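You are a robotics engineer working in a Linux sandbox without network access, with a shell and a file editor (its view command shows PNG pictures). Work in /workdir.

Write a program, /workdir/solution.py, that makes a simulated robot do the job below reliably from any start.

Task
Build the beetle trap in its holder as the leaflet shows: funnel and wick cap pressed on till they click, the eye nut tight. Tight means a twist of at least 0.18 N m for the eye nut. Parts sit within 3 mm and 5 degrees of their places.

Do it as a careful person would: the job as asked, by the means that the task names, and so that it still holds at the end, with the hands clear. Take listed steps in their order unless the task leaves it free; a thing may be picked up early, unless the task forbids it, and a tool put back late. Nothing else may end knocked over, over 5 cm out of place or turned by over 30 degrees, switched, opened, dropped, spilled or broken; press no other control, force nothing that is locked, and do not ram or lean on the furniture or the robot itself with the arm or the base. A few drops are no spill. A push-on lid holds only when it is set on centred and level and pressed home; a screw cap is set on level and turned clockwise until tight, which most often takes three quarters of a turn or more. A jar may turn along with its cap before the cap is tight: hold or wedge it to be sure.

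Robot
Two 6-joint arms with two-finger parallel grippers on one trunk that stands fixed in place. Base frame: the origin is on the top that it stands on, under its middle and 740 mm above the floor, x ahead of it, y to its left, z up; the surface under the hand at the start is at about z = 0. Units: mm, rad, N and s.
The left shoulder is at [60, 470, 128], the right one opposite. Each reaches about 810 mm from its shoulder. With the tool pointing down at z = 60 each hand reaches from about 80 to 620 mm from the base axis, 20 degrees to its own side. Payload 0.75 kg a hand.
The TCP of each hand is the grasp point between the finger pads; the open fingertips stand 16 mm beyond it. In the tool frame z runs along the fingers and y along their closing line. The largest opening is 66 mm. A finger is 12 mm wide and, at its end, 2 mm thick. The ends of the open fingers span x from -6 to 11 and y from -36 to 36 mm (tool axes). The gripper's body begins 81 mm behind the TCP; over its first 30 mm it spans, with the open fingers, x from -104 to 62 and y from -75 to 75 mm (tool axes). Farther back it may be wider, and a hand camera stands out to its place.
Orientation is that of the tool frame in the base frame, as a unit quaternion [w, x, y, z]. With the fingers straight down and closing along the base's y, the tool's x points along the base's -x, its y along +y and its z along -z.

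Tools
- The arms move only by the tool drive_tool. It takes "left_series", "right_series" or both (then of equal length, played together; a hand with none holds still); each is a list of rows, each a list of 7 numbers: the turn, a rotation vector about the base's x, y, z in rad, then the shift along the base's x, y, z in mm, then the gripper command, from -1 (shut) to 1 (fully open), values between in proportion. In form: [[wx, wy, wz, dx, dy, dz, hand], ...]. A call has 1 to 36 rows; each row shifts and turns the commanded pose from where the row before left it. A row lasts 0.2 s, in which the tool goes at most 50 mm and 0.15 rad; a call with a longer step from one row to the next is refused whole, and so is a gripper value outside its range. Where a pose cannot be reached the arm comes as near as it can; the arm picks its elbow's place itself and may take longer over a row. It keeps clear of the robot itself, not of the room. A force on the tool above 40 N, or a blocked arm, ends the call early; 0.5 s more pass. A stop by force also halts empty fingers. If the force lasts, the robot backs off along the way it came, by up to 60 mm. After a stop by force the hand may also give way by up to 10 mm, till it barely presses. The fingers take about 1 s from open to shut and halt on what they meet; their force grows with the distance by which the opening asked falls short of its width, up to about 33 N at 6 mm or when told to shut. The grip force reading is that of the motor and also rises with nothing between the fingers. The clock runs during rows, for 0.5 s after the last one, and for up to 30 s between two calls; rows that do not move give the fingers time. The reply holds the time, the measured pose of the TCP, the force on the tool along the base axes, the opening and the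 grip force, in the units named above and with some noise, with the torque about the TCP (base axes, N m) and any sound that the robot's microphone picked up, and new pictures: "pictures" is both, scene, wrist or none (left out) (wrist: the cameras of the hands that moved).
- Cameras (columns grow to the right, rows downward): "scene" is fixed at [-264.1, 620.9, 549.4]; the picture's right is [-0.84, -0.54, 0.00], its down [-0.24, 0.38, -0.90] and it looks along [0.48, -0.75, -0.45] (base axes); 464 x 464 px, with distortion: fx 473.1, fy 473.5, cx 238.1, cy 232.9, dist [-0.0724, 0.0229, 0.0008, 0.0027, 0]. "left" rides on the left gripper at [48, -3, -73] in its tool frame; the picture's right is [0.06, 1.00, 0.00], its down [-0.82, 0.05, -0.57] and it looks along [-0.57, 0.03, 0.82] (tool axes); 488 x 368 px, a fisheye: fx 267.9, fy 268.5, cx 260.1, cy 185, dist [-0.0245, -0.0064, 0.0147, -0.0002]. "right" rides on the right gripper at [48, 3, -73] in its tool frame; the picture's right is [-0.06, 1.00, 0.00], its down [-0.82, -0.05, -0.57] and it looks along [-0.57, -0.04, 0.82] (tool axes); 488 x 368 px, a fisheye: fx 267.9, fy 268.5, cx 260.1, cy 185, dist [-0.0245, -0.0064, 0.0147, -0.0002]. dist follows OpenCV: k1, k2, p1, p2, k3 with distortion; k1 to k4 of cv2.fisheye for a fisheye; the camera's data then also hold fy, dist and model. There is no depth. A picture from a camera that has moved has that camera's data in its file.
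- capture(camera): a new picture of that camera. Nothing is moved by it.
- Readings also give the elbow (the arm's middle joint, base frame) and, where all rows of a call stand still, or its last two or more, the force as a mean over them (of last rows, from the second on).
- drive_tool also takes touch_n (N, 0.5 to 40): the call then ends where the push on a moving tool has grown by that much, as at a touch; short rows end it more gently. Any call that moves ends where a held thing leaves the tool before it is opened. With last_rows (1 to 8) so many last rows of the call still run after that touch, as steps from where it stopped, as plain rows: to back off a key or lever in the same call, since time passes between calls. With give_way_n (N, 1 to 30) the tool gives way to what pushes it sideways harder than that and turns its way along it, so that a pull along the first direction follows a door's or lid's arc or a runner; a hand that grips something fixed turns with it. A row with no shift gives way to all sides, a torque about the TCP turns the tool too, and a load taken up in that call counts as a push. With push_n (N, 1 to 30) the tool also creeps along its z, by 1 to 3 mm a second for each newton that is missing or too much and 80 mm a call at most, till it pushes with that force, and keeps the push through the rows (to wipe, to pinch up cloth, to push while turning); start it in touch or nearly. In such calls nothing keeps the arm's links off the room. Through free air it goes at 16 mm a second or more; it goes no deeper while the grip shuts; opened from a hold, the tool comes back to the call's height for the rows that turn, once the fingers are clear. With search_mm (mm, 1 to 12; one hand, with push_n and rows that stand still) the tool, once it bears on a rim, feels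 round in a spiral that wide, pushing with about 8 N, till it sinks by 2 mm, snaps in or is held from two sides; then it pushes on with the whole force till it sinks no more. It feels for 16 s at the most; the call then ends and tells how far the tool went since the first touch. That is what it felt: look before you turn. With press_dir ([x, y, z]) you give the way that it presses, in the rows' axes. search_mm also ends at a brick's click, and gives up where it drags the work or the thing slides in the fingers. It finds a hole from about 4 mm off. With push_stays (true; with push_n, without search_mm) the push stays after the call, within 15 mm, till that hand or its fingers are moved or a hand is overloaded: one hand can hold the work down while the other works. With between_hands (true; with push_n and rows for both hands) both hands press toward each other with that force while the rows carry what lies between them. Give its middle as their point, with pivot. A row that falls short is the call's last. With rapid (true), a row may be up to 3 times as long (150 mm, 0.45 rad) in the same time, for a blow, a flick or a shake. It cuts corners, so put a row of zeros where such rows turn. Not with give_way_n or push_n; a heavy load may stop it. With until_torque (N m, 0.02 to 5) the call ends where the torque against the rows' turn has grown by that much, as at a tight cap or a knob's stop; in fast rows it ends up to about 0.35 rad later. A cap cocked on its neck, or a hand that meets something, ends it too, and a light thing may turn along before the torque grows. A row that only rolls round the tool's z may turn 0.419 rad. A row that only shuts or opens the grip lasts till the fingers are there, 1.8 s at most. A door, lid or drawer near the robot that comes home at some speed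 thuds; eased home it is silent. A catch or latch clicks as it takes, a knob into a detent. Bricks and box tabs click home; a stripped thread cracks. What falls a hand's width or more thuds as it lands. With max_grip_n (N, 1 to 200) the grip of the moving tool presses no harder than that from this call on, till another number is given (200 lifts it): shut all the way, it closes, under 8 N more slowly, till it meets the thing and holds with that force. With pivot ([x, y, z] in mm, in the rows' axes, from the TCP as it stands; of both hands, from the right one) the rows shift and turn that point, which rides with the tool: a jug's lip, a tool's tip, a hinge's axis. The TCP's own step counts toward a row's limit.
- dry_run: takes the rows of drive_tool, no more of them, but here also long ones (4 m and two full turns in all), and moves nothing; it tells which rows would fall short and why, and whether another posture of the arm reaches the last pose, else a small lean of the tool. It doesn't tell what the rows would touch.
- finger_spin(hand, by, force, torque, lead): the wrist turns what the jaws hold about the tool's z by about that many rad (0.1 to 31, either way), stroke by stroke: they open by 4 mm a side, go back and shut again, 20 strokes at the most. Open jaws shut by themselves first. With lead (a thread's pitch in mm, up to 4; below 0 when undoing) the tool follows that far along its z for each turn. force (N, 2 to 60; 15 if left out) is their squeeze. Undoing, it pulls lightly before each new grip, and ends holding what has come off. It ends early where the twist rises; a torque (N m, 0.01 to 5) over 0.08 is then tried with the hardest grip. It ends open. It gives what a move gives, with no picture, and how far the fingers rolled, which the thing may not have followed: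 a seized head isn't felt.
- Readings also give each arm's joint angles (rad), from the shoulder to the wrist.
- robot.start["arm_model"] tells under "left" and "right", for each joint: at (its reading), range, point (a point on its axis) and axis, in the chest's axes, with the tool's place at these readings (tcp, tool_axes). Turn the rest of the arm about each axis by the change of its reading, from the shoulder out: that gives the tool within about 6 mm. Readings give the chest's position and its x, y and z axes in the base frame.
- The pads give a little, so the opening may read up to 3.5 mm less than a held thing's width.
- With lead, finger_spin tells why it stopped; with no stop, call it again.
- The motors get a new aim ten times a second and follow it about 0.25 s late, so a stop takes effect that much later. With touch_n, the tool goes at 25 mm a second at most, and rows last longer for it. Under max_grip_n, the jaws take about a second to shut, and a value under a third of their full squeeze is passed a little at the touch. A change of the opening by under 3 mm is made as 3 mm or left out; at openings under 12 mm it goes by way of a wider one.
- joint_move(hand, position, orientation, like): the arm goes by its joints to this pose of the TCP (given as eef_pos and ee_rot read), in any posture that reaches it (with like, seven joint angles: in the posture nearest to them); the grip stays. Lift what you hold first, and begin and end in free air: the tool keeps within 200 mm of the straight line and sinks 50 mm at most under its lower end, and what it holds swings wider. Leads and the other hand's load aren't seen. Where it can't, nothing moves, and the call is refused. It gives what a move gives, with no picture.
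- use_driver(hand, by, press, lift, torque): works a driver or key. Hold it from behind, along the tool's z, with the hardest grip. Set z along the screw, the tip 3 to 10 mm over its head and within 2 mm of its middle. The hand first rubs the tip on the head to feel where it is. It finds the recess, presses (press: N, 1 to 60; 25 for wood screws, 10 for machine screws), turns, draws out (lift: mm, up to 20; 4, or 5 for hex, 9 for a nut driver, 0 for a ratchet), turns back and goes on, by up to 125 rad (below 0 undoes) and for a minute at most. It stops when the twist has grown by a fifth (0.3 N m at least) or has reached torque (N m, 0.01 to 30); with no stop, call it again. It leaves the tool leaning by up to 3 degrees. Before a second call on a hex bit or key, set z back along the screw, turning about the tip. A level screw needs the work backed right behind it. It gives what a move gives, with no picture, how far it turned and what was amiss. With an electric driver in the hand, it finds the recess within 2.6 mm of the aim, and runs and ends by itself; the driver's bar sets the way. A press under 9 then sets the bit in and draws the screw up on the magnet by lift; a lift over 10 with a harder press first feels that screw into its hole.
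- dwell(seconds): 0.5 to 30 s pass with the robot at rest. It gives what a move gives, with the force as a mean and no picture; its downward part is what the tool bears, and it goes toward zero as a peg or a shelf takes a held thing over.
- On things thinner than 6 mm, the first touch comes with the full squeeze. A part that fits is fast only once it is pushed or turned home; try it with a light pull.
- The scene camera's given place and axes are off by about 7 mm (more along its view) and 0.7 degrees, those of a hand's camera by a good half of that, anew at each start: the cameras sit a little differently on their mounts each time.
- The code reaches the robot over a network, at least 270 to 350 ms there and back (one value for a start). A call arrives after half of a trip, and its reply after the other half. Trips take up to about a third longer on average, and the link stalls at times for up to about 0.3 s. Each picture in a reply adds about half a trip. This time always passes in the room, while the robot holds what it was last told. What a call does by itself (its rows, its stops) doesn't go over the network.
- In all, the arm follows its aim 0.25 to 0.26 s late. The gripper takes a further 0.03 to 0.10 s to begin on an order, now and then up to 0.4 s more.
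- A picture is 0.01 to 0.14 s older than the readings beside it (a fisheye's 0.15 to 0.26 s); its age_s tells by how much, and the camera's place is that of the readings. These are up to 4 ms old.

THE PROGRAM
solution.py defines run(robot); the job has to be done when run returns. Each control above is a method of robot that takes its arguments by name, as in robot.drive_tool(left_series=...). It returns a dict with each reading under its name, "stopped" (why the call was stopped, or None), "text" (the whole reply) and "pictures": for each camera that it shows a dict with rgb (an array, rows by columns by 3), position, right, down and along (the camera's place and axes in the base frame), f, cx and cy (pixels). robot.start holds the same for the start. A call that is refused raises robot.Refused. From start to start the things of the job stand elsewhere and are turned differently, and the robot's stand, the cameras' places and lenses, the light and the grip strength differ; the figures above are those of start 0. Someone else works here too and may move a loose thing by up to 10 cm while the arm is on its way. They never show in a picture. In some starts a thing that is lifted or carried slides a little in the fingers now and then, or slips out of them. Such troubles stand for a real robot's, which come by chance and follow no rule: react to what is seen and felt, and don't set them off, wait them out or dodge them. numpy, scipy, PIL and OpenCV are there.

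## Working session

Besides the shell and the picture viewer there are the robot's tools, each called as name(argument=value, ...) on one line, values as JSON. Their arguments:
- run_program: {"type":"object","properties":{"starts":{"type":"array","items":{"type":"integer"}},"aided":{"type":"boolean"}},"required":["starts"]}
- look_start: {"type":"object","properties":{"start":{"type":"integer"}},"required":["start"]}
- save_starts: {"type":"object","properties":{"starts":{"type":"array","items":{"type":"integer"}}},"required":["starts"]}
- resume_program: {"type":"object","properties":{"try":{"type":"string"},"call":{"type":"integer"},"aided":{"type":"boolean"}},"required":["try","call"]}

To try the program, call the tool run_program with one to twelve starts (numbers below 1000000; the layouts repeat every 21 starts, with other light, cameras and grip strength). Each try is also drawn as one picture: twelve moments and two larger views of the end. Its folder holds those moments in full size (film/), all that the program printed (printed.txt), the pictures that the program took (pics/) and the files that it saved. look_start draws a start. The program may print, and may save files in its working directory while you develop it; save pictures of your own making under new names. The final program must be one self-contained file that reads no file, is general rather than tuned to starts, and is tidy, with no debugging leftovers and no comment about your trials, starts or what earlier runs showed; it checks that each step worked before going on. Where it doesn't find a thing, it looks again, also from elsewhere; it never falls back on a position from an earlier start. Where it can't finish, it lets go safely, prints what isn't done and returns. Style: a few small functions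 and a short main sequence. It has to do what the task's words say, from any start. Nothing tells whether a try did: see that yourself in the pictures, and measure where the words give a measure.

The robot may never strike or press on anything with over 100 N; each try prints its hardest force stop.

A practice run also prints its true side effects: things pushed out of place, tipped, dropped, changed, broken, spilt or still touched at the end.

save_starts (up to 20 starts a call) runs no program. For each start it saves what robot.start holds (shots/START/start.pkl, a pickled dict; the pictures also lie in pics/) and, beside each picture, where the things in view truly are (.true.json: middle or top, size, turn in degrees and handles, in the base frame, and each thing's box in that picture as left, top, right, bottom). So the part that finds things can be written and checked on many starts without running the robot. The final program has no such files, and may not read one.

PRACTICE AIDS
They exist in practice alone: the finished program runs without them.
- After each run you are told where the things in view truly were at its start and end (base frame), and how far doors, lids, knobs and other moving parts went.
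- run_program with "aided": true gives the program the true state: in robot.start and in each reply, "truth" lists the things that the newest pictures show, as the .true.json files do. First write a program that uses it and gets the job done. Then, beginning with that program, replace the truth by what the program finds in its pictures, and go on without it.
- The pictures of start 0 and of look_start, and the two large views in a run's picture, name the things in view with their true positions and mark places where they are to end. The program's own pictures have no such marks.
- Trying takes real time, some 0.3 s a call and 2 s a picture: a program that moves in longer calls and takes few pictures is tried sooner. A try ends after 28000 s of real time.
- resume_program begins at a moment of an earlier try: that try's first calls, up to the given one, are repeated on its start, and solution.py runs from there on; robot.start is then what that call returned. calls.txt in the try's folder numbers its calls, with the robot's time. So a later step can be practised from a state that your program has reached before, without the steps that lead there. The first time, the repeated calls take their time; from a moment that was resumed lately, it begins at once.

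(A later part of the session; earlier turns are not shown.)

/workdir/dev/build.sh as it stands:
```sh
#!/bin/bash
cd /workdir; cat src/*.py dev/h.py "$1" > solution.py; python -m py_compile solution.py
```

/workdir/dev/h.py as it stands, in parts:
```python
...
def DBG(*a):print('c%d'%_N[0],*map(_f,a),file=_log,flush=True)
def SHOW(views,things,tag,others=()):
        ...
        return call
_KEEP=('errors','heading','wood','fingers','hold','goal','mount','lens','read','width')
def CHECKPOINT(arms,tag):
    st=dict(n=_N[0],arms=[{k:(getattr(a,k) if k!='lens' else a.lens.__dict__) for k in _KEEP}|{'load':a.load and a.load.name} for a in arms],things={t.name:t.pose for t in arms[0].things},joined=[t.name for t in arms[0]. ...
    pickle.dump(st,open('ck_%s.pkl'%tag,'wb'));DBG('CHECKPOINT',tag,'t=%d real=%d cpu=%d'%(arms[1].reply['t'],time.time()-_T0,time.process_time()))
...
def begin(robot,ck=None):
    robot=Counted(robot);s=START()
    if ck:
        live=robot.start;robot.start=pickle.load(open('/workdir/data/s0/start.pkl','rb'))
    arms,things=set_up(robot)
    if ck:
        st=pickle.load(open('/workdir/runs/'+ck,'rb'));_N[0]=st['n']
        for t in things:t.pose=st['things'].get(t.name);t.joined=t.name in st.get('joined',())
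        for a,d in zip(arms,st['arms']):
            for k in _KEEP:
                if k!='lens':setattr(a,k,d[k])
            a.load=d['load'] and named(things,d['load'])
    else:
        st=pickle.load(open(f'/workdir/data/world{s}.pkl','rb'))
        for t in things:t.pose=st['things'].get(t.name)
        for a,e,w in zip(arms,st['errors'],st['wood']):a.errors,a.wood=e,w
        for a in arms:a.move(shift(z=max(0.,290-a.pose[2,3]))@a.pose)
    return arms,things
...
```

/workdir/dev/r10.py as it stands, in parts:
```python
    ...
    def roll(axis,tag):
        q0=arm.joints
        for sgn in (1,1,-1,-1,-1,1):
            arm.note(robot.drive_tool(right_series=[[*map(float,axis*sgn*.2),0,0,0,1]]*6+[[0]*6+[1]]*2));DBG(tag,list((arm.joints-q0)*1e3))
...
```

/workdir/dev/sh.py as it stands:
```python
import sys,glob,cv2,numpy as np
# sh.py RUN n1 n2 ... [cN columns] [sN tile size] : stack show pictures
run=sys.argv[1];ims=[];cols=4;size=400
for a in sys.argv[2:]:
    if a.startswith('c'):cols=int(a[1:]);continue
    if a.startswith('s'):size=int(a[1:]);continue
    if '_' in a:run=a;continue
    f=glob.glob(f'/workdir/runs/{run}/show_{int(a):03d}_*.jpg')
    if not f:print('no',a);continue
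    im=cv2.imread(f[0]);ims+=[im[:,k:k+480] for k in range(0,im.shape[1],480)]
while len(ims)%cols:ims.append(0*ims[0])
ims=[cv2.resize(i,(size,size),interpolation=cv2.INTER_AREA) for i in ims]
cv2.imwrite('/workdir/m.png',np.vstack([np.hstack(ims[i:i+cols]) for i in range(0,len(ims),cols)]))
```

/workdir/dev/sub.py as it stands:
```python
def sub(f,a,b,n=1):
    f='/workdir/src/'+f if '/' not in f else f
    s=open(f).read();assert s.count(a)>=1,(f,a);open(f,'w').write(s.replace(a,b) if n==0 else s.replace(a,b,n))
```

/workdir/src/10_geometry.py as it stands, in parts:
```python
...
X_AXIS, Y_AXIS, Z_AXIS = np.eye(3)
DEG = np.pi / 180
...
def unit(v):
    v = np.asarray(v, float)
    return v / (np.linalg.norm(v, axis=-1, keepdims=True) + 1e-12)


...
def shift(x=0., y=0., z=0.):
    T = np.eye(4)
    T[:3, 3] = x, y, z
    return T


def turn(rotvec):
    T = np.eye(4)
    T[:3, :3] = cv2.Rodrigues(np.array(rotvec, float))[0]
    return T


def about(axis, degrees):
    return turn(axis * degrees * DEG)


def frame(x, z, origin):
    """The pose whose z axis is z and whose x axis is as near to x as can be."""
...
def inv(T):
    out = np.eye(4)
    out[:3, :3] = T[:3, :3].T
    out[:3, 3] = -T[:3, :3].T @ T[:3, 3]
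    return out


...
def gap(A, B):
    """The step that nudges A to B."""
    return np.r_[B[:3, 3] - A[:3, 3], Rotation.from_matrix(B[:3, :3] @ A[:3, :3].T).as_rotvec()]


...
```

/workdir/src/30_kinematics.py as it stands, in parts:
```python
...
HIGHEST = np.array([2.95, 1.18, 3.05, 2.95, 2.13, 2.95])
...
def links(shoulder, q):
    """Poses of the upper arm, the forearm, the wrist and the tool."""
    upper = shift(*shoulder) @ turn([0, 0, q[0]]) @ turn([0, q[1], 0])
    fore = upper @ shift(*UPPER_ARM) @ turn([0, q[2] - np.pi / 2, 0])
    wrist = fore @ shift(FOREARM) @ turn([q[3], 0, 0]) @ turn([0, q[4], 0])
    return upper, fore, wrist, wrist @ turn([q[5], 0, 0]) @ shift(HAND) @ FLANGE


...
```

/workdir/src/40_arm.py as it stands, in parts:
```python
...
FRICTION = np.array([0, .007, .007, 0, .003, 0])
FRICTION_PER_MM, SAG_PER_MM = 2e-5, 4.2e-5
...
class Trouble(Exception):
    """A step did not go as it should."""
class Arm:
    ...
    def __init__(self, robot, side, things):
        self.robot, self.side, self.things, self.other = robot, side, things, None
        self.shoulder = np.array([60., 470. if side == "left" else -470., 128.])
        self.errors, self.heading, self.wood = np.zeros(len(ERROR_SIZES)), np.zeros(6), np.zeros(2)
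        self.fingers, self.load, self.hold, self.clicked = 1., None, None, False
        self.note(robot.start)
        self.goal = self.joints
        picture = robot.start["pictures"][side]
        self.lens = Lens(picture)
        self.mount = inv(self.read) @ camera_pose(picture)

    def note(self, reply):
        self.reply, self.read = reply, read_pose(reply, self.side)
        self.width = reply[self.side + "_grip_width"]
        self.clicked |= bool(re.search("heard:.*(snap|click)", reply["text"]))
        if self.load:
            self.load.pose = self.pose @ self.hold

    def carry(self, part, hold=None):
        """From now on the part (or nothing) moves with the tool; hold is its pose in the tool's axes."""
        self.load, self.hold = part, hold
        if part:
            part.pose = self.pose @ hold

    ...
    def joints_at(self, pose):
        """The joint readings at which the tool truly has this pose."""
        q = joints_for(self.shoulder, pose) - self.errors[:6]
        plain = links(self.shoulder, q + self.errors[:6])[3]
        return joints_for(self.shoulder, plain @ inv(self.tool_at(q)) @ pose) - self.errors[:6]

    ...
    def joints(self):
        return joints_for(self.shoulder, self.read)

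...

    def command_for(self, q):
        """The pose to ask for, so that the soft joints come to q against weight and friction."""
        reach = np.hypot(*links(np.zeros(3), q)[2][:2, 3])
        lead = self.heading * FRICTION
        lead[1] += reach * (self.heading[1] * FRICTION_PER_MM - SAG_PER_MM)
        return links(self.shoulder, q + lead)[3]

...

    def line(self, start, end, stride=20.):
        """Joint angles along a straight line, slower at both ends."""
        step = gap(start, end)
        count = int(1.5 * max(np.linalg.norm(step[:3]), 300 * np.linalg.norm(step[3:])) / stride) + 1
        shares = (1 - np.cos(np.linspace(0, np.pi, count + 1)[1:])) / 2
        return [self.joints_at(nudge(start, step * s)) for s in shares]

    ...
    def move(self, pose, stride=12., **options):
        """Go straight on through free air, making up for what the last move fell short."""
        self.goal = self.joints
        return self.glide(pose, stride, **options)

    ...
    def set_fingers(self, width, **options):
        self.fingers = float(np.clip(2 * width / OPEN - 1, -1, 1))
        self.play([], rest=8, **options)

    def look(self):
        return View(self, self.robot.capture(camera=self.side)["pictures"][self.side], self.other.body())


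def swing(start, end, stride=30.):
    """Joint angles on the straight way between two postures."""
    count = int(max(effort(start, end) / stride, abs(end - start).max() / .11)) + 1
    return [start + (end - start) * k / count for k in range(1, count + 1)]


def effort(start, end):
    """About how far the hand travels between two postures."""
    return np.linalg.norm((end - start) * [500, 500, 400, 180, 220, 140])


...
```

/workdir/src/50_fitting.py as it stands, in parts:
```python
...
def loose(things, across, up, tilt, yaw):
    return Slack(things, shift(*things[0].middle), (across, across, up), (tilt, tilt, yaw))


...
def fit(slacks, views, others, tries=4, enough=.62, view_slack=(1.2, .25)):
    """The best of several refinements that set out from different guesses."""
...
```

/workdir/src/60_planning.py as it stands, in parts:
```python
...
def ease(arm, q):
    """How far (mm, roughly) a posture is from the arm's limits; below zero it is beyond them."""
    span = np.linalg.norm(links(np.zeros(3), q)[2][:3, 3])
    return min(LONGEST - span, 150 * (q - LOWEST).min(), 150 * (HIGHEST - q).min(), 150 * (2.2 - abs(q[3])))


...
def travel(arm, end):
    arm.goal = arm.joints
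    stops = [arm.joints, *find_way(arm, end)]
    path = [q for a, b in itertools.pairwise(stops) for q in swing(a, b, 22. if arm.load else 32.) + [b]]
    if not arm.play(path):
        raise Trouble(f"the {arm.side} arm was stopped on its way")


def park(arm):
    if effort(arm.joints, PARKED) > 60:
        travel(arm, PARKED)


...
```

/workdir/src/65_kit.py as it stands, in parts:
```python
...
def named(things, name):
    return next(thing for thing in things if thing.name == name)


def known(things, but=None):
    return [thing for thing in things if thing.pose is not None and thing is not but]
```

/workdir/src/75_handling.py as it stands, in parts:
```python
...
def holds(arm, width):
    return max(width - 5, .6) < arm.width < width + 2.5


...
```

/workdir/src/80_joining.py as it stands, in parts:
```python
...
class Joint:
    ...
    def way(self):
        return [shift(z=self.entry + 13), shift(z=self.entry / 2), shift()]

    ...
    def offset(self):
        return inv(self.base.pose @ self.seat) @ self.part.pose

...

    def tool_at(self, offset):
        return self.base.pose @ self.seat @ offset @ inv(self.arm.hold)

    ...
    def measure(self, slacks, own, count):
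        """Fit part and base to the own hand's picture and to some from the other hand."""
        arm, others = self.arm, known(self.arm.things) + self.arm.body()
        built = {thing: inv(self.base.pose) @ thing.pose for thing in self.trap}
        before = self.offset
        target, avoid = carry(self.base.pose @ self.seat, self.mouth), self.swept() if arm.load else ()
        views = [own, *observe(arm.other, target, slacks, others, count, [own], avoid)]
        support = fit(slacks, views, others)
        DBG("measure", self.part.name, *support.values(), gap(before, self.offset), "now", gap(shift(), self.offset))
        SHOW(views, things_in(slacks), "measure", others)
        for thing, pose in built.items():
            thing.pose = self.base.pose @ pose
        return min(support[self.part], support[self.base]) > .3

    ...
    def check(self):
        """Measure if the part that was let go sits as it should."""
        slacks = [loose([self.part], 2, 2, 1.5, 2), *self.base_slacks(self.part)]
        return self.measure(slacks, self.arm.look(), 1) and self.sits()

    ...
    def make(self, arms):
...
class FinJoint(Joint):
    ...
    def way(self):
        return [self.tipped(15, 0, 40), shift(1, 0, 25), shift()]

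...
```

```bash
cd /workdir && python - <<'E'
exec(open('dev/sub.py').read())
s=open('src/40_arm.py').read()
a=s.index("    def command_for(self, q):");b=s.index("    def line(self")
s=s[:a]+'''    def lead(self, q):
        """How far beyond q the soft joints have to aim, against weight and friction."""
        reach = np.hypot(*links(np.zeros(3), q)[2][:2, 3])
        lead = self.heading * FRICTION
        lead[1] += reach * (self.heading[1] * FRICTION_PER_MM - SAG_PER_MM)
        return lead

    def rows_through(self, path, moving, afresh):
        rows, extra = [], self.aim - self.goal - self.lead(self.goal)
        for q in path:
            self.heading = np.clip(self.heading + moving * (q - self.goal) / .003, -1, 1)
            extra *= np.exp(-afresh * effort(self.goal, q) / 150)
            self.goal, before, self.aim = q, self.aim, q + self.lead(q) + extra
            step = gap(links(self.shoulder, before)[3], links(self.shoulder, self.aim)[3])
            parts = int(max(np.linalg.norm(step[:3]) / 48, np.linalg.norm(step[3:]) / .145)) + 1
            rows += [np.roll(step / parts, 3)] * parts
        return rows

    def play(self, path, rest=1, moving=True, afresh=False, **options):
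        """Drive through the joint angles of the path, a row for each; tells if it got to the end.

        afresh lets the corrections that earlier moves have added to the aim fade on the way.
        """
        rows = self.rows_through(path, moving, afresh) + [np.zeros(6)] * rest
        for k in range(0, len(rows), 36):
            series = [[*map(float, row), self.fingers] for row in rows[k:k + 36]]
            self.note(self.robot.drive_tool(**{self.side + "_series": series}, **options))
            if self.reply["stopped"]:
                self.goal = self.aim = self.joints
                return False
        return True

'''+s[b:]
open('src/40_arm.py','w').write(s)
sub('40_arm.py',"        self.goal = self.joints\n        picture","        self.goal, self.aim = self.joints, self.joints + self.lead(self.joints)\n        picture")
sub('60_planning.py',"if not arm.play(path):","if not arm.play(path, afresh=True):")
sub('/workdir/dev/h.py',"'hold','goal',","'hold','goal','aim',")
sub('/workdir/dev/h.py',"                if k!='lens':setattr(a,k,d[k])\n","""                if k!='lens' and k in d:setattr(a,k,d[k])
            if 'aim' not in d:
                a.aim=q=a.goal+a.lead(a.goal);T=links(a.shoulder,q)[3]
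                a.note(robot.joint_move(hand=a.side,position=T[:3,3].tolist(),orientation=np.roll(Rotation.from_matrix(T[:3,:3]).as_quat(),1).tolist(),like=[q[0],q[1],0,q[2],q[3],q[4],q[5]]))
""")
E
cat > src/82_nut.py <<'E'


class NutJoint(Joint):
    """The nut is set on the stud from the side, and then turned from above, half a turn at a time."""
    THREAD, TORQUE, WIDE = 3.5, .3, 52.

    def sits(self, within=2.5):
        return np.linalg.norm(self.offset[:2, 3]) < within + 1 and self.offset[2, 3] < within

    def stand(self, height=0.):
        """A posture with a finger on either side of the eye, leaning no more than the reach demands."""
        point = carry(self.base.pose @ self.seat, (0, 0, 14 + np.clip(self.offset[2, 3], -self.THREAD, 0) + height))
        out = unit((point - self.arm.shoulder) * [1, 1, 0])
        for lean in np.arange(0, .6, .01):
            tools = [frame(way * self.part.pose[:3, 0], lean * out - Z_AXIS, point) @ shift(z=-9) for way in (1, -1)]
            q = min((self.arm.joints_at(tool) for tool in tools), key=lambda q: abs(q[5] + 1.3))
            if ease(self.arm, q) > 3:
                return q
        raise Trouble("the nut is out of reach from above")

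    def find_eye(self):
        """Measure from the own hand how the nut is turned, and how far it has come down."""
        view, built = self.arm.look(), self.built()
        self.part.pose = self.base.pose @ self.seat @ frame(self.offset[:3, 0], Z_AXIS, (0, 0, self.height))
        slacks = [loose([self.part], .2, .7, .3, 8), loose([self.base, self.part], 1.5, 1, .5, 1)]
        support = fit(slacks, [view], known(self.arm.things))
        DBG("eye", *support.values(), gap(shift(), self.offset))
        SHOW([view], [self.part, self.base], "eye")
        self.rebuild(built)
        self.height = np.clip(self.offset[2, 3], -self.THREAD, 0)
        if min(support.values()) < .3:
            raise Trouble("the nut does not show on the stud")

    def stroke(self):
        """Grip the nut and turn it; returns by how many degrees, and whether the twist ended that."""
        arm = self.arm
        arm.move(arm.tool_at(self.stand()))
        arm.set_fingers(0., max_grip_n=200)
        DBG("grip", arm.width, gap(arm.tool_at(self.stand()), arm.pose), arm.reply[arm.side + "_torque"][2], arm.reply[arm.side + "_wrist_force"])
        if not holds(arm, 20.):
            raise Trouble("the hand missed the nut")
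        start, at = arm.joints[5], arm.pose
        rolls = np.arange(.02, min(np.pi, HIGHEST[5] - .1 - start), .09)
        free = arm.play([arm.goal + np.eye(6)[5] * roll for roll in rolls], until_torque=self.TORQUE)
        turned = arm.joints[5] - start
        DBG("stroke", turned / DEG, free, arm.pose[:3, 3] - at[:3, 3], arm.reply[arm.side + "_torque"][2], arm.reply[arm.side + "_wrist_force"], arm.width)
        self.part.pose, self.height = self.part.pose @ turn([0, 0, -turned]), self.height - turned / 2 / np.pi
        arm.set_fingers(self.WIDE)
        return turned / DEG, "torque" in (arm.reply["stopped"] or "") or not free

    def tighten(self, arms):
        self.arm = arm = min(arms, key=lambda a: np.linalg.norm(a.shoulder - self.part.middle))
        self.height = np.clip(self.offset[2, 3], -self.THREAD, 0)
        park(arm.other)
        arm.set_fingers(self.WIDE)
        travel(arm, self.stand(60))
        for height in (45, 25, 10):
            arm.move(arm.tool_at(self.stand(height)))
        stops = 0
        for _ in range(20):
            self.find_eye()
            turned, stopped = self.stroke()
            stops = stopped * (stops * (turned < 25) + 1)
            if stops == 2:
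                break
            arm.play(swing(arm.goal, self.stand(4)))
        for height in (10, 30, 60):
            arm.move(arm.tool_at(self.stand(height)))
        return stops == 2
E
python - <<'E'
exec(open('/workdir/dev/sub.py').read())
sub('80_joining.py','''        built = {thing: inv(self.base.pose) @ thing.pose for thing in self.trap}
        before = self.offset
''','''        built, before = self.built(), self.offset
''')
sub('80_joining.py','''        for thing, pose in built.items():
            thing.pose = self.base.pose @ pose
''','''        self.rebuild(built)
''')
sub('80_joining.py','''    def tool_at(self, offset):''','''    def built(self):
        return {thing: inv(self.base.pose) @ thing.pose for thing in self.trap}

    def rebuild(self, built):
        """Let all that is joined follow the base to its corrected pose."""
        for thing, pose in built.items():
            thing.pose = self.base.pose @ pose

    def tool_at(self, offset):''')
E
cat > dev/r11.py <<'E'
def run(robot):
    arms,things=begin(robot,'023_start2/ck_roof.pkl');N=lambda n:named(things,n)
    try:
        N('roof').pose=N('roof').pose@shift(z=-1.5);nut=N('nut')
        j=NutJoint(nut,N('roof'),[shift(z=27.5)@about(Z_AXIS,y) for y in range(0,360,30)],10,(0,0,10))
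        j.make(arms);nut.joined=False;CHECKPOINT(arms,'set')
        DBG(j.tighten(arms));j.check();CHECKPOINT(arms,'nut');arm=j.arm
        park(arm.other)
        for height in (45, 25, 10):arm.move(arm.tool_at(j.stand(height)))
        j.find_eye();arm.move(arm.tool_at(j.stand()));arm.set_fingers(0);q0=arm.joints[5];g0=arm.goal[5]
        for k in range(16):
            arm.play([arm.goal+np.eye(6)[5]*(.02 if k<10 else .06)],rest=3);DBG('probe',(arm.goal[5]-g0)/DEG,(arm.joints[5]-q0)/DEG,arm.reply['right_torque'][2],arm.width)
        arm.set_fingers(52);j.find_eye()
    except Exception:DBG(traceback.format_exc())
E
dev/build.sh dev/r11.py
```

```text
(no output)
```

resume_program(try="023_start2", call=328)

```text
start 2: the program ran to its end; ended at 1311 s after 94 calls; force stops 0; side effects: none; picture: runs/028_start2/film.png
truly, at the start (base frame, mm): catch jar middle [174.0, -129.0, 38.0], turned 69.0 degrees; drain strainer middle [359.0, 244.0, 29.0], turned -9.0 degrees; trap fin middle [331.0, 122.0, 70.0], turned 2.0 degrees; trap fin middle [332.0, 77.0, 70.0], turned 2.0 degrees; trap fin middle [334.0, 32.0, 70.0], turned 2.0 degrees; trap fin middle [335.0, -13.0, 70.0], turned 2.0 degrees; trap roof middle [304.0, -524.0, 12.0], turned -41.0 degrees; lure vial middle [105.0, -19.0, 30.0], turned -98.0 degrees; trap funnel middle [290.0, -310.0, 99.0], turned -90.0 degrees; eye nut middle [467.0, -287.0, 8.0], turned 43.0 degrees; wick cap middle [163.0, -321.0, 10.0], turned 110.0 degrees
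truly, at the end (base frame, mm): catch jar middle [290.0, -140.0, 46.0], turned -91.0 degrees; trap fin middle [290.0, -100.0, 179.0], turned 90.0 degrees; trap fin middle [250.0, -140.0, 179.0], turned 179.0 degrees; trap roof middle [290.0, -140.0, 247.0], turned -90.0 degrees; lure vial middle [105.0, -19.0, 30.0], turned -98.0 degrees; trap funnel middle [290.0, -140.0, 174.0], turned 89.0 degrees; eye nut middle [290.0, -140.0, 284.0], turned 58.0 degrees; wick cap middle [163.0, -321.0, 10.0], turned 110.0 degrees; fin rack middle [309.0, 54.0, 22.0], turned -88.0 degrees; trap leaflet middle [563.0, -16.0, 133.0], turned -80.0 degrees
```

```bash
cd /workdir && cat runs/028_start2/dbg.txt
```

```text
c330 moves nut ('right', 65)
c335 recheck nut 0.68 [1.8 0.6 -0.4 -0.2 -0.2 -5.4]
c339 take [0.2 0.1 0.0 0.4 -0.2 -0.2]
c340 grip nut 18.40 20.00 32.80
c349 measure nut 0.57 0.75 [-0.5 -1.2 -0.3 -0.8 0.8 -0.5] now [-0.0 -0.8 22.3 -0.7 0.8 -0.5]
c350 follow [0.0 0.0 19.0] [0.5 -0.4 0.4 -0.5 0.5 0.0]
c351 follow [0.0 0.0 16.0] [0.8 0.3 -0.1 -0.2 -0.0 0.4]
c352 follow [0.0 0.0 13.0] [0.3 0.6 0.0 0.5 -0.3 0.1]
c353 follow [0.0 0.0 3.0] [-0.8 0.3 -0.3 0.2 -0.3 -0.4]
c354 press 4 [-0.8 0.1 0.5 -0.1 0.0 -0.2] [-0.1 1.6 9.7]
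c355 relaxed [-0.6 -0.1 0.5 -0.3 0.0 -0.2] [0.9 2.3 6.1]
c361 measure nut 0.60 0.80 [0.7 -0.1 1.2 -0.2 -0.1 1.5] now [-0.3 -0.3 0.9 -0.4 -0.2 1.1]
c361 CHECKPOINT set t=1073 real=114 cpu=18
c368 eye 0.55 0.80 [0.0 -0.1 -0.1 -0.1 0.1 -0.8]
c370 grip 17.60 [0.1 -1.2 -0.3 -0.1 -0.1 -0.0] 0.02 [3.0 4.7 -0.5]
c371 stroke 176.49 True [-0.5 0.1 -0.2] 0.06 [-1.3 -1.8 -2.3] 17.60
c374 eye 0.62 0.79 [-0.0 0.1 -1.0 -0.1 -0.1 -176.0]
c376 grip 17.60 [0.0 0.7 -3.8 -0.5 0.3 0.1] 0.00 [0.3 -0.7 2.3]
c377 stroke 175.90 True [0.8 -0.2 -0.2] 0.03 [-2.5 -2.9 -0.3] 17.60
c380 eye 0.57 0.79 [0.2 0.1 -2.2 -0.3 -0.0 9.0]
c382 grip 17.80 [0.3 0.0 0.1 -0.2 0.1 0.3] -0.05 [8.7 11.7 6.9]
c383 stroke 176.47 True [0.5 -0.7 -0.3] 0.10 [3.0 2.8 1.1] 17.60
c386 eye 0.63 0.79 [0.1 -0.1 -2.4 0.0 -0.2 -166.9]
c388 grip 17.60 [0.4 0.2 -5.4 -0.8 0.3 0.3] 0.02 [0.2 1.3 4.0]
c389 stroke 176.20 True [1.5 0.7 -0.5] 0.01 [2.4 3.2 7.6] 17.60
c392 eye 0.47 0.81 [0.0 0.1 -3.0 -0.1 -0.0 18.3]
c394 grip 17.60 [-0.7 -0.7 -0.5 -0.1 -0.1 0.6] 0.06 [3.1 2.1 -0.2]
c395 stroke 176.15 True [0.5 0.4 -0.5] 0.06 [3.1 2.9 0.2] 17.60
c398 eye 0.60 0.80 [0.1 0.0 -3.1 -0.0 -0.1 -156.2]
c400 grip 17.60 [-0.2 0.7 -6.2 -0.7 0.6 0.3] 0.01 [-0.6 2.5 3.2]
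c401 stroke 175.96 True [2.0 0.9 -0.5] 0.01 [3.1 2.5 7.7] 17.60
c404 eye 0.49 0.82 [0.3 0.3 -3.9 -0.3 -0.1 28.2]
c406 grip 17.60 [-0.7 -0.9 -1.3 -0.1 -0.1 0.3] 0.01 [-0.8 -1.8 -1.4]
c407 stroke 176.09 True [1.0 -0.1 0.0] 0.03 [4.2 4.5 0.1] 17.60
c410 eye 0.63 0.78 [0.1 0.0 -3.8 -0.0 -0.1 -147.7]
c412 grip 17.60 [0.9 2.0 -4.2 -0.2 0.3 0.1] 0.03 [3.9 3.8 10.9]
c413 stroke 175.66 True [1.4 -1.8 -0.2] 0.07 [3.2 2.4 11.4] 17.60
c416 eye 0.47 0.80 [-0.2 0.2 -4.2 0.0 0.0 37.5]
c418 grip 18.40 [0.1 -1.4 -0.1 -0.2 -0.2 0.1] -0.01 [0.2 -1.7 -0.7]
c419 STOPPED stopped in row 24 (right hand): the torque grew by the amount asked; the commanded pose is now the measured one
c419 stroke 115.09 False [-3.8 1.6 0.2] -0.03 [-2.4 -4.0 0.3] 16.80
c422 eye 0.26 0.78 [0.5 0.5 -3.3 0.9 0.1 -68.6]
c422 Traceback (most recent call last):
  File "solution.py", line 1693, in run
    DBG(j.tighten(arms));j.check();CHECKPOINT(arms,'nut');arm=j.arm
        ~~~~~~~~~^^^^^^
  File "solution.py", line 1600, in tighten
    self.find_eye()
    ~~~~~~~~~~~~~^^
  File "solution.py", line 1571, in find_eye
    raise Trouble("the nut does not show on the stud")
<run_path>.Trouble: the nut does not show on the stud
```

```bash
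cd /workdir && python dev/sh.py 028_start2 2 3 4 10 11 12 13 c4 s420; ls runs/028_start2/*.jpg | tail -3
```

```text
runs/028_start2/show_011_eye.jpg
runs/028_start2/show_012_eye.jpg
runs/028_start2/show_013_eye.jpg
```

View /workdir/m.png

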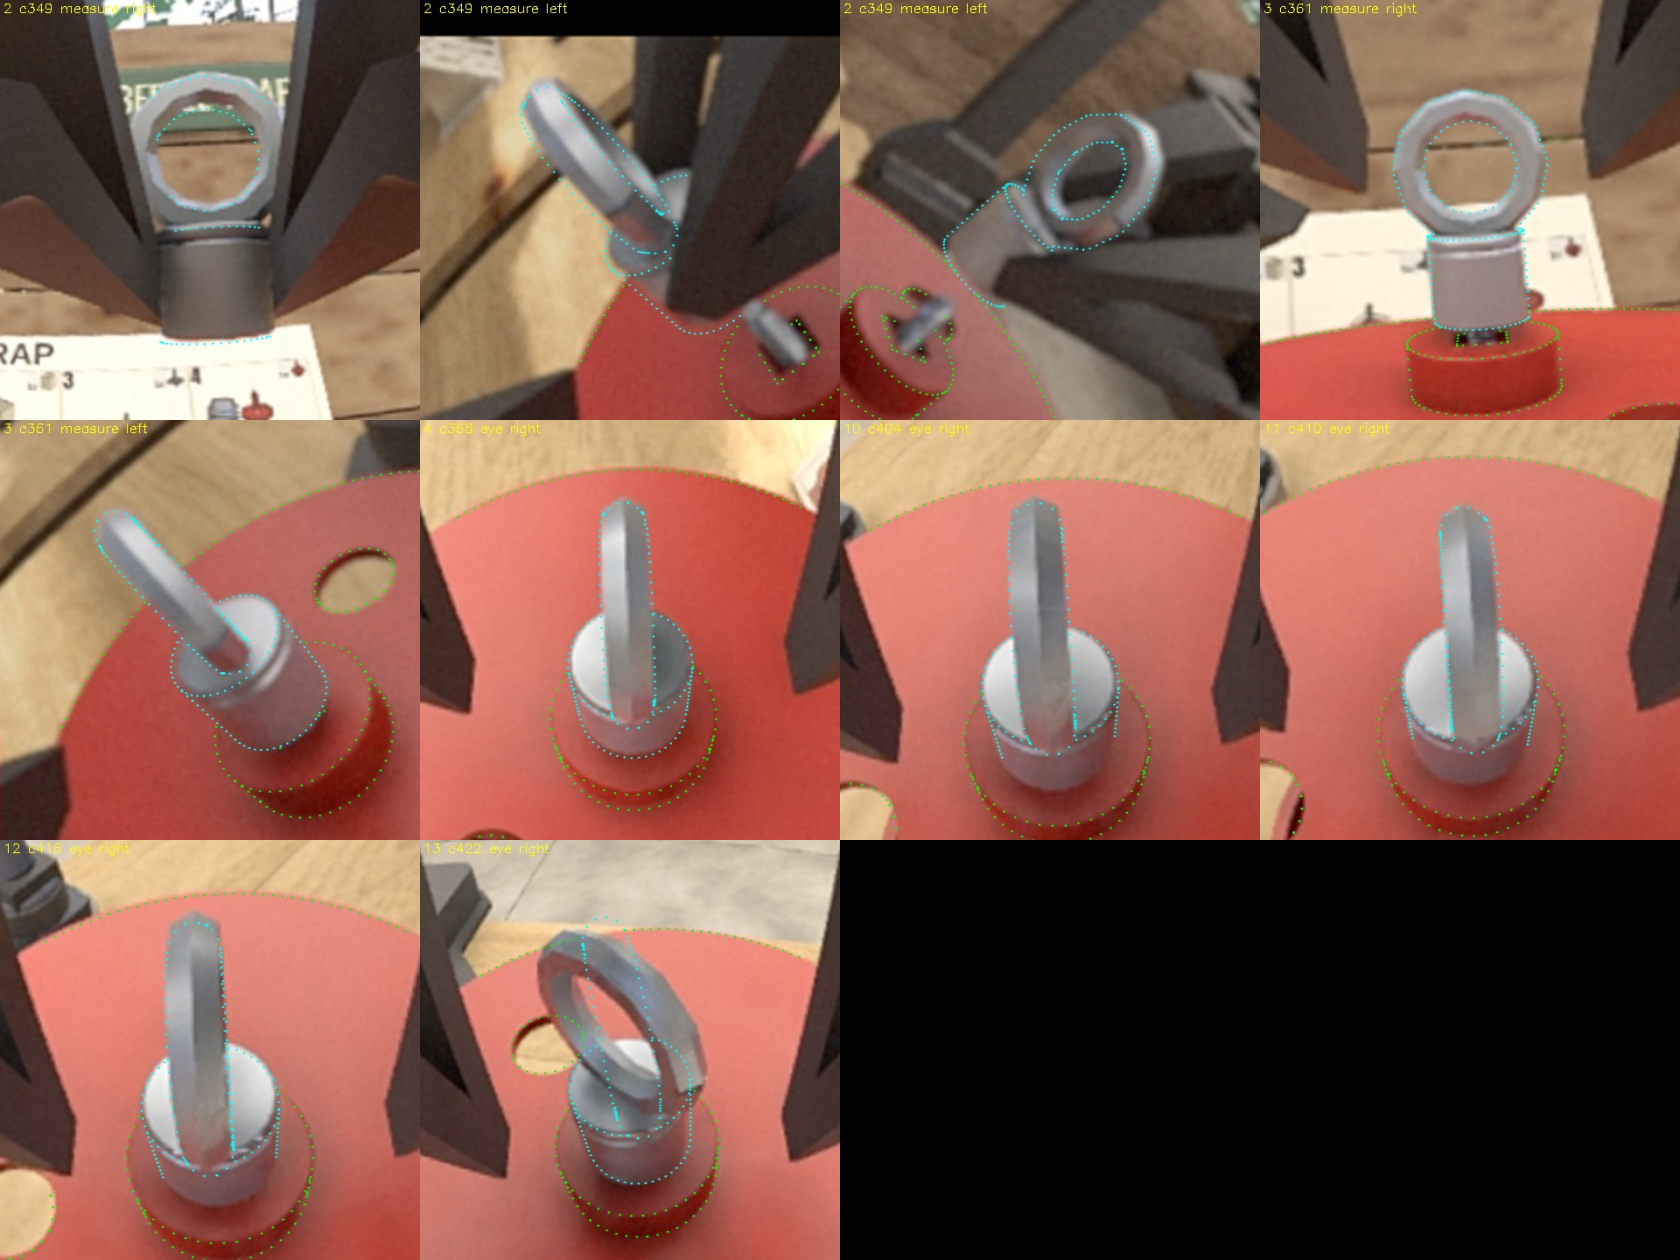

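```bash
cd /workdir && wc -l src/*.py dev/h.py dev/r11.py && cat src/00_head.py src/10_geometry.py src/20_shapes.py src/25_parts.py
```

```text
   12 src/00_head.py
   97 src/10_geometry.py
  123 src/20_shapes.py
   44 src/25_parts.py
   39 src/30_kinematics.py
  206 src/40_arm.py
  107 src/45_calibration.py
  133 src/50_fitting.py
   90 src/55_search.py
  159 src/60_planning.py
   68 src/65_kit.py
   63 src/70_finding.py
  208 src/75_handling.py
  190 src/80_joining.py
   69 src/82_nut.py
   10 src/90_main.py
   68 dev/h.py
   14 dev/r11.py
 1700 total
import collections
import contextlib
import functools
import itertools
import re

import cv2
import numpy as np
from scipy.spatial import cKDTree
from scipy.spatial.transform import Rotation


# ---------------------------------------------------------------- geometry
# Poses are 4 x 4 matrices, lengths mm, angles rad unless a name says degrees.

X_AXIS, Y_AXIS, Z_AXIS = np.eye(3)
DEG = np.pi / 180
RANDOM = np.random.default_rng(1)


def unit(v):
    v = np.asarray(v, float)
    return v / (np.linalg.norm(v, axis=-1, keepdims=True) + 1e-12)


def ramp(value, none, full):
    return np.clip((value - none) / (full - none), 0, 1)


def shift(x=0., y=0., z=0.):
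    T = np.eye(4)
    T[:3, 3] = x, y, z
    return T


def turn(rotvec):
    T = np.eye(4)
    T[:3, :3] = cv2.Rodrigues(np.array(rotvec, float))[0]
    return T


def about(axis, degrees):
    return turn(axis * degrees * DEG)


def frame(x, z, origin):
    """The pose whose z axis is z and whose x axis is as near to x as can be."""
    z = unit(z)
    y = unit(np.cross(z, x))
    T = shift(*origin)
    T[:3, :3] = np.array([np.cross(y, z), y, z]).T
    return T


def inv(T):
    out = np.eye(4)
    out[:3, :3] = T[:3, :3].T
    out[:3, 3] = -T[:3, :3].T @ T[:3, 3]
    return out


def carry(T, points):
    return np.asarray(points, float) @ T[:3, :3].T + T[:3, 3]


def nudge(T, step):
    """T shifted by step[:3] and turned about its own origin by step[3:], both in base axes."""
    out = turn(step[3:]) @ T
    out[:3, 3] = T[:3, 3] + step[:3]
    return out


def gap(A, B):
    """The step that nudges A to B."""
    return np.r_[B[:3, 3] - A[:3, 3], Rotation.from_matrix(B[:3, :3] @ A[:3, :3].T).as_rotvec()]


def apart(A, B):
    """Distance (mm) and angle (degrees) between two poses."""
    step = gap(A, B)
    return np.linalg.norm(step[:3]), np.linalg.norm(step[3:]) / DEG


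def tilt_of(T):
    return np.arccos(np.clip(T[2, 2], -1, 1)) / DEG


class Lens:
    """A hand camera's fisheye."""

    def __init__(self, picture):
        self.f = np.array([picture["f"], picture["fy"]])
        self.c = np.array([picture["cx"], picture["cy"]])
        self.poly = np.r_[np.array(picture["dist"])[::-1], 1.]
        self.size = picture["rgb"].shape[:2]
        self.blind = cv2.morphologyEx(np.uint8(picture["rgb"].max(2) < 3), cv2.MORPH_OPEN, np.ones((3, 3), np.uint8))

    def pixels(self, points):
        r = np.hypot(points[..., 0], points[..., 1]) + 1e-9
        a = np.minimum(np.arctan2(r, points[..., 2]), 1.5)
        return points[..., :2] * (a * np.polyval(self.poly, a * a) / r)[..., None] * self.f + self.c

    def rays(self, pixels):
        m = (np.asarray(pixels, float) - self.c) / self.f
        a = d = np.linalg.norm(m, axis=-1) + 1e-9
        for _ in range(5):
            a = d / np.polyval(self.poly, a * a)
        return np.concatenate([m * (np.sin(a) / d)[..., None], np.cos(a)[..., None]], -1)



# ---------------------------------------------------------------- shapes

def lathe(profile, sides=32, at=np.eye(4)):
    """Rings of a solid of revolution about z; profile holds (radius, z), counterclockwise.

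    With four sides it is square, and the radius is half its width.
    """
    a = (np.arange(sides) + .5) * 2 * np.pi / sides
    grow = 1 / np.cos(np.pi / sides) if sides == 4 else 1 + (np.pi / sides) ** 2 / 3
    circle = np.c_[np.cos(a), np.sin(a)] * grow
    return carry(at, [np.c_[circle * r, np.full(sides, z)] for r, z in profile])


def rod(radius, z0, z1, sides=24, at=np.eye(4)):
    return lathe([(0, z0), (radius, z0), (radius, z1), (0, z1)], sides, at)


def loft(rings, at=np.eye(4)):
    """Closes a stack of counterclockwise, star-shaped rings at both ends."""
    rings = np.array(rings, float)
    return carry(at, [0 * rings[0] + rings[0].mean(0), *rings, 0 * rings[0] + rings[-1].mean(0)])


def slab(outline, z0, z1, at=np.eye(4)):
    return loft([[(x, y, z) for x, y in outline] for z in (z0, z1)], at)


def taper(*levels, at=np.eye(4)):
    """A solid through rectangles (x0, x1, y0, y1, z), from the lowest z up."""
    return loft([[(x0, y0, z), (x1, y0, z), (x1, y1, z), (x0, y1, z)] for x0, x1, y0, y1, z in levels], at)


def box(x0, x1, y0, y1, z0, z1, at=np.eye(4)):
    return taper((x0, x1, y0, y1, z0), (x0, x1, y0, y1, z1), at=at)


QUARTERS = [about(Z_AXIS, 90 * k) for k in range(4)]


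def spread(points, count):
    """So many of the points, as far from each other as may be."""
    chosen, distance = [], np.full(len(points), np.inf)
    for _ in range(count):
        chosen.append(points[distance.argmax()])
        distance = np.minimum(distance, ((points - chosen[-1]) ** 2).sum(1))
    return np.array(chosen)


class Shape:
    """Triangles, edge samples and surface samples of a union of solids."""

    def __init__(self, solids, step=3., holes=()):
        triangles, edges = [], []
        for a in solids:
            b = np.roll(a, -1, 1)
            quads = np.stack([a[:-1], b[:-1], b[1:], a[1:]], 2)
            triangles += [quads[:, :, k].reshape(-1, 3, 3) for k in ([0, 1, 2], [0, 2, 3])]
            n = unit(np.cross(b[1:] - a[:-1], a[1:] - b[:-1]))
            edges += [np.stack([a[1:-1], b[1:-1], n[:-1], n[1:]], 2).reshape(-1, 4, 3),
                      np.stack([b[:-1], b[1:], n, np.roll(n, -1, 1)], 2).reshape(-1, 4, 3)]
        t = np.concatenate(triangles)
        normal = np.cross(t[:, 1] - t[:, 0], t[:, 2] - t[:, 0])
        area = np.linalg.norm(normal, axis=1) / 2
        self.triangles, self.facing = t[area > 1e-6], unit(normal[area > 1e-6])
        self.middle = (t.min((0, 1)) + t.max((0, 1))) / 2
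        self.radius = np.linalg.norm(t - self.middle, axis=2).max()
        self._sample_edges(np.concatenate(edges), step)
        self._sample_surface(area[area > 1e-6], 1.7 * step)
        self._sample_halo(holes)

    def _sample_edges(self, e, step):
        length = np.linalg.norm(e[:, 1] - e[:, 0], axis=1)
        bend = (e[:, 2] * e[:, 3]).sum(1)
        keep = (length > 1e-3) & (bend < .9999)
        e, length, bend = e[keep], length[keep], bend[keep]
        count = np.maximum(1, np.round(length / step)).astype(int)
        k = np.repeat(np.arange(len(e)), count)
        along = np.concatenate([(np.arange(c) + .5) / c for c in count])[:, None]
        self.points = e[k, 0] + (e[k, 1] - e[k, 0]) * along
        self.tangents = unit(e[k, 1] - e[k, 0])
        self.sides = e[k, 2:]
        self.crease = bend[k] < .8
        self.share = np.minimum(1, (length / count)[k] / step)

    def _sample_surface(self, area, cell):
        rng = np.random.default_rng(0)
        k = rng.choice(len(area), int(3 * area.sum() / cell ** 2) + 100, p=area / area.sum())
        self.skin = np.einsum("nk,nkd->nd", rng.dirichlet([1, 1, 1], len(k)), self.triangles[k])
        self.skin_facing = self.facing[k]
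        cloud = np.r_[self.points[self.crease], self.skin]
        self.cloud = cloud[np.unique(np.round(cloud / cell), axis=0, return_index=True)[1]]

    def _sample_halo(self, holes):
        """Evenly spread points just within the shape, and some way outside it."""
        margin = np.clip(.15 * self.radius, 4.5, 16)
        self.core = spread(self.skin - self.skin_facing, 50)
        around = self.skin + margin * self.skin_facing
        around = around[cKDTree(self.skin).query(around)[0] > .9 * margin]
        self.halo = np.array([*spread(around, 70 - len(holes)), *holes])

    def hides(self, eye, points):
        """Which of the points this shape hides from the eye (all in the shape's axes)."""
        hidden = np.zeros(len(points), bool)
        rays, middle = points - eye, self.middle - eye
        near = np.nonzero(np.linalg.norm(np.cross(unit(rays), middle), axis=1) < self.radius)[0]
        t = self.triangles - eye
        depth = (t[:, 0] * self.facing).sum(1)
        t, facing, depth = t[depth < 0], self.facing[depth < 0], depth[depth < 0]
        rays = rays[near].astype(np.float32)
        inside = np.ones((len(rays), len(t)), bool)
        for k in range(3):
            inside &= rays @ np.cross(t[:, k], t[:, k - 1]).astype(np.float32).T > 0
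        i, j = np.nonzero(inside)
        hidden[near[i[(rays[i] * facing[j]).sum(1) - depth[j] < -.1]]] = True
        return hidden

    def outline(self, eye):
        """Indices of the edge samples that show from the eye."""
        front = np.einsum("nkd,nd->nk", self.sides, eye - self.points) > 0
        k = np.nonzero((front[:, 0] != front[:, 1]) | (self.crease & front[:, 0]))[0]
        return k[~self.hides(eye, self.points[k] + .1 * self.sides[k].sum(1))]


# ---------------------------------------------------------------- the parts, and the hand

HOLDER = Shape([lathe([(0, 0), (60, 0), (60, 36), (27.7, 36), (27.7, 8), (0, 8)], 4)]
               + [rod(3.5, 36, 36.3, 12, Q @ shift(46, 46)) for Q in QUARTERS])
JAR = Shape([lathe([(0, 0), (27, 0), (27, 75), (24, 75), (24, 3), (0, 3)], 4)], 2.5)
STRAINER = Shape([rod(22.5, 7.5, 10.3, 4), rod(4.7, 10.3, 58, 16)]
                 + [rod(2.3, 0, 7.5, 4, Q @ shift(17.7, 17.7)) for Q in QUARTERS], 2.)
FUNNEL = Shape([lathe([(19, 0), (23, 0), (23, 8.5), (28.6, 8.5), (28.6, 14.5), (19, 14.5), (19, 0)], 4),
                lathe([(20, 14.5), (67.8, 60), (67.8, 72), (62.6, 72), (62.6, 60), (17, 15.5), (20, 14.5)], 40),
                rod(4.8, 24, 180, 4), rod(3, 180, 198, 12)]
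               + [box(1.9, 10.3, 1.9, 10.3, 24, 168, Q) for Q in QUARTERS]
               + [box(62, 69, y, y + 3, 72, 78, Q) for Q in QUARTERS for y in (-5, 2)])
FIN = Shape([slab([(-33, 0), (-7, 0), (23.5, 23), (23.5, 29.5), (33, 29.5), (33, 121.5), (30.5, 124), (-33, 124)],
                  -1.5, 1.5, about(X_AXIS, 90))], 2.5)
SLOTS = (-67.5, -22.5, 22.5, 67.5)
FIN_TOPS = Shape([box(-33, 33, y - 1.5, y + 1.5, 44, 132) for y in SLOTS], 4.)
ROOF = Shape([lathe([(0, 0), (78.7, 0), (78.7, 12), (16, 12), (16, 24), (0, 24)], 48),
              rod(5.2, 24, 24.05, 4), rod(9.5, 12, 12.05, 24, shift(30, -30))], 2.5,
             holes=rod(4, 11, 12, 16, shift(30, -30))[2])
NUT = Shape([rod(10, 0, 18.5), lathe([(12.8 + 3.1 * np.cos(a), 3.1 * np.sin(a)) for a in np.arange(14) * np.pi / 6],
                                     12, shift(z=32.5) @ about(X_AXIS, 90) @ about(Z_AXIS, 15))], 1.5)
VIAL = Shape([lathe([(0, 0), (8, 0), (8, 41), (13, 41), (13, 49.5), (5.2, 49.5), (5.2, 60), (0, 60)], 24)], 1.5)
CAP = Shape([lathe([(0, 0), (11, 0), (11, 14.6), (2.7, 14.6), (2.7, 19), (0, 19)], 24)], 1.5)
RACK = Shape([box(-94, -46, -95, 95, 0, 30), box(-46, -35, -95, 95, 0, 44), box(-35, 27, -95, 95, 0, 8),
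              box(27, 46, -95, 95, 0, 37), rod(9, 30, 30.05, 16, shift(-72, -51))]
             + [box(-35, 35, y + side - 2, y + side + 2, 8, 44) for y in SLOTS for side in (-4, 4)], 4.)
LEAFLET = Shape([taper((-96, -92, -210, 210, 0), (92, 96, -210, 210, 265))], 8.)
LEAFLET.core = np.array([(-96 + .72 * z, y, z) for y in range(-200, 201, 25) for z in (8, 20, 60)])
LEAFLET.halo = np.array([(x, y, 1) for x in (-105, -125) for y in range(-200, 201, 40)]
                        + [(-96 + .72 * z, y, z) for y in (-220, -240, 220, 240) for z in (1, 10, 20, 30)])
MAST_FOOT = Shape([rod(48, 0, 50), rod(34, 50, 120)], 6.)
MAST = Shape([rod(24, 0, 600, 12, shift(z=100) @ about(Y_AXIS, -13))], 8.)
ARM_FOOT = Shape([rod(110, 0, 20, 16), rod(68, 20, 170, 16)], 8.)

FINGER_LEVELS = [(-21, 25, 6, 23, -85), (-27, 32, 5.5, 23, -66), (-24, 30, 4.5, 22.5, -48),
                 (-19, 22, 3, 20, -35), (-1.5, 9, 0, 1.5, 15.5)]
FINGERS = [Shape([taper(*FINGER_LEVELS)]),
           Shape([taper(*[(x0, x1, -y1, -y0, z) for x0, x1, y0, y1, z in FINGER_LEVELS])])]
PALM = Shape([box(-25, 28, -75, 75, -101, -81), box(20, 66, -12, 12, -94, -74), box(-120, -20, -23, 23, -140, -96),
              box(-40, 20, -23, 23, -140, -88), box(-42, 42, -42, 42, -240, -140)], 7.)
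FORE_LINK = Shape([box(-30, 270, -35, 35, -30, 30)], 12.)
UPPER_LINK = Shape([box(-25, 25, -35, 35, 120, 330), box(25, 90, -35, 35, 270, 330)], 12.)
```

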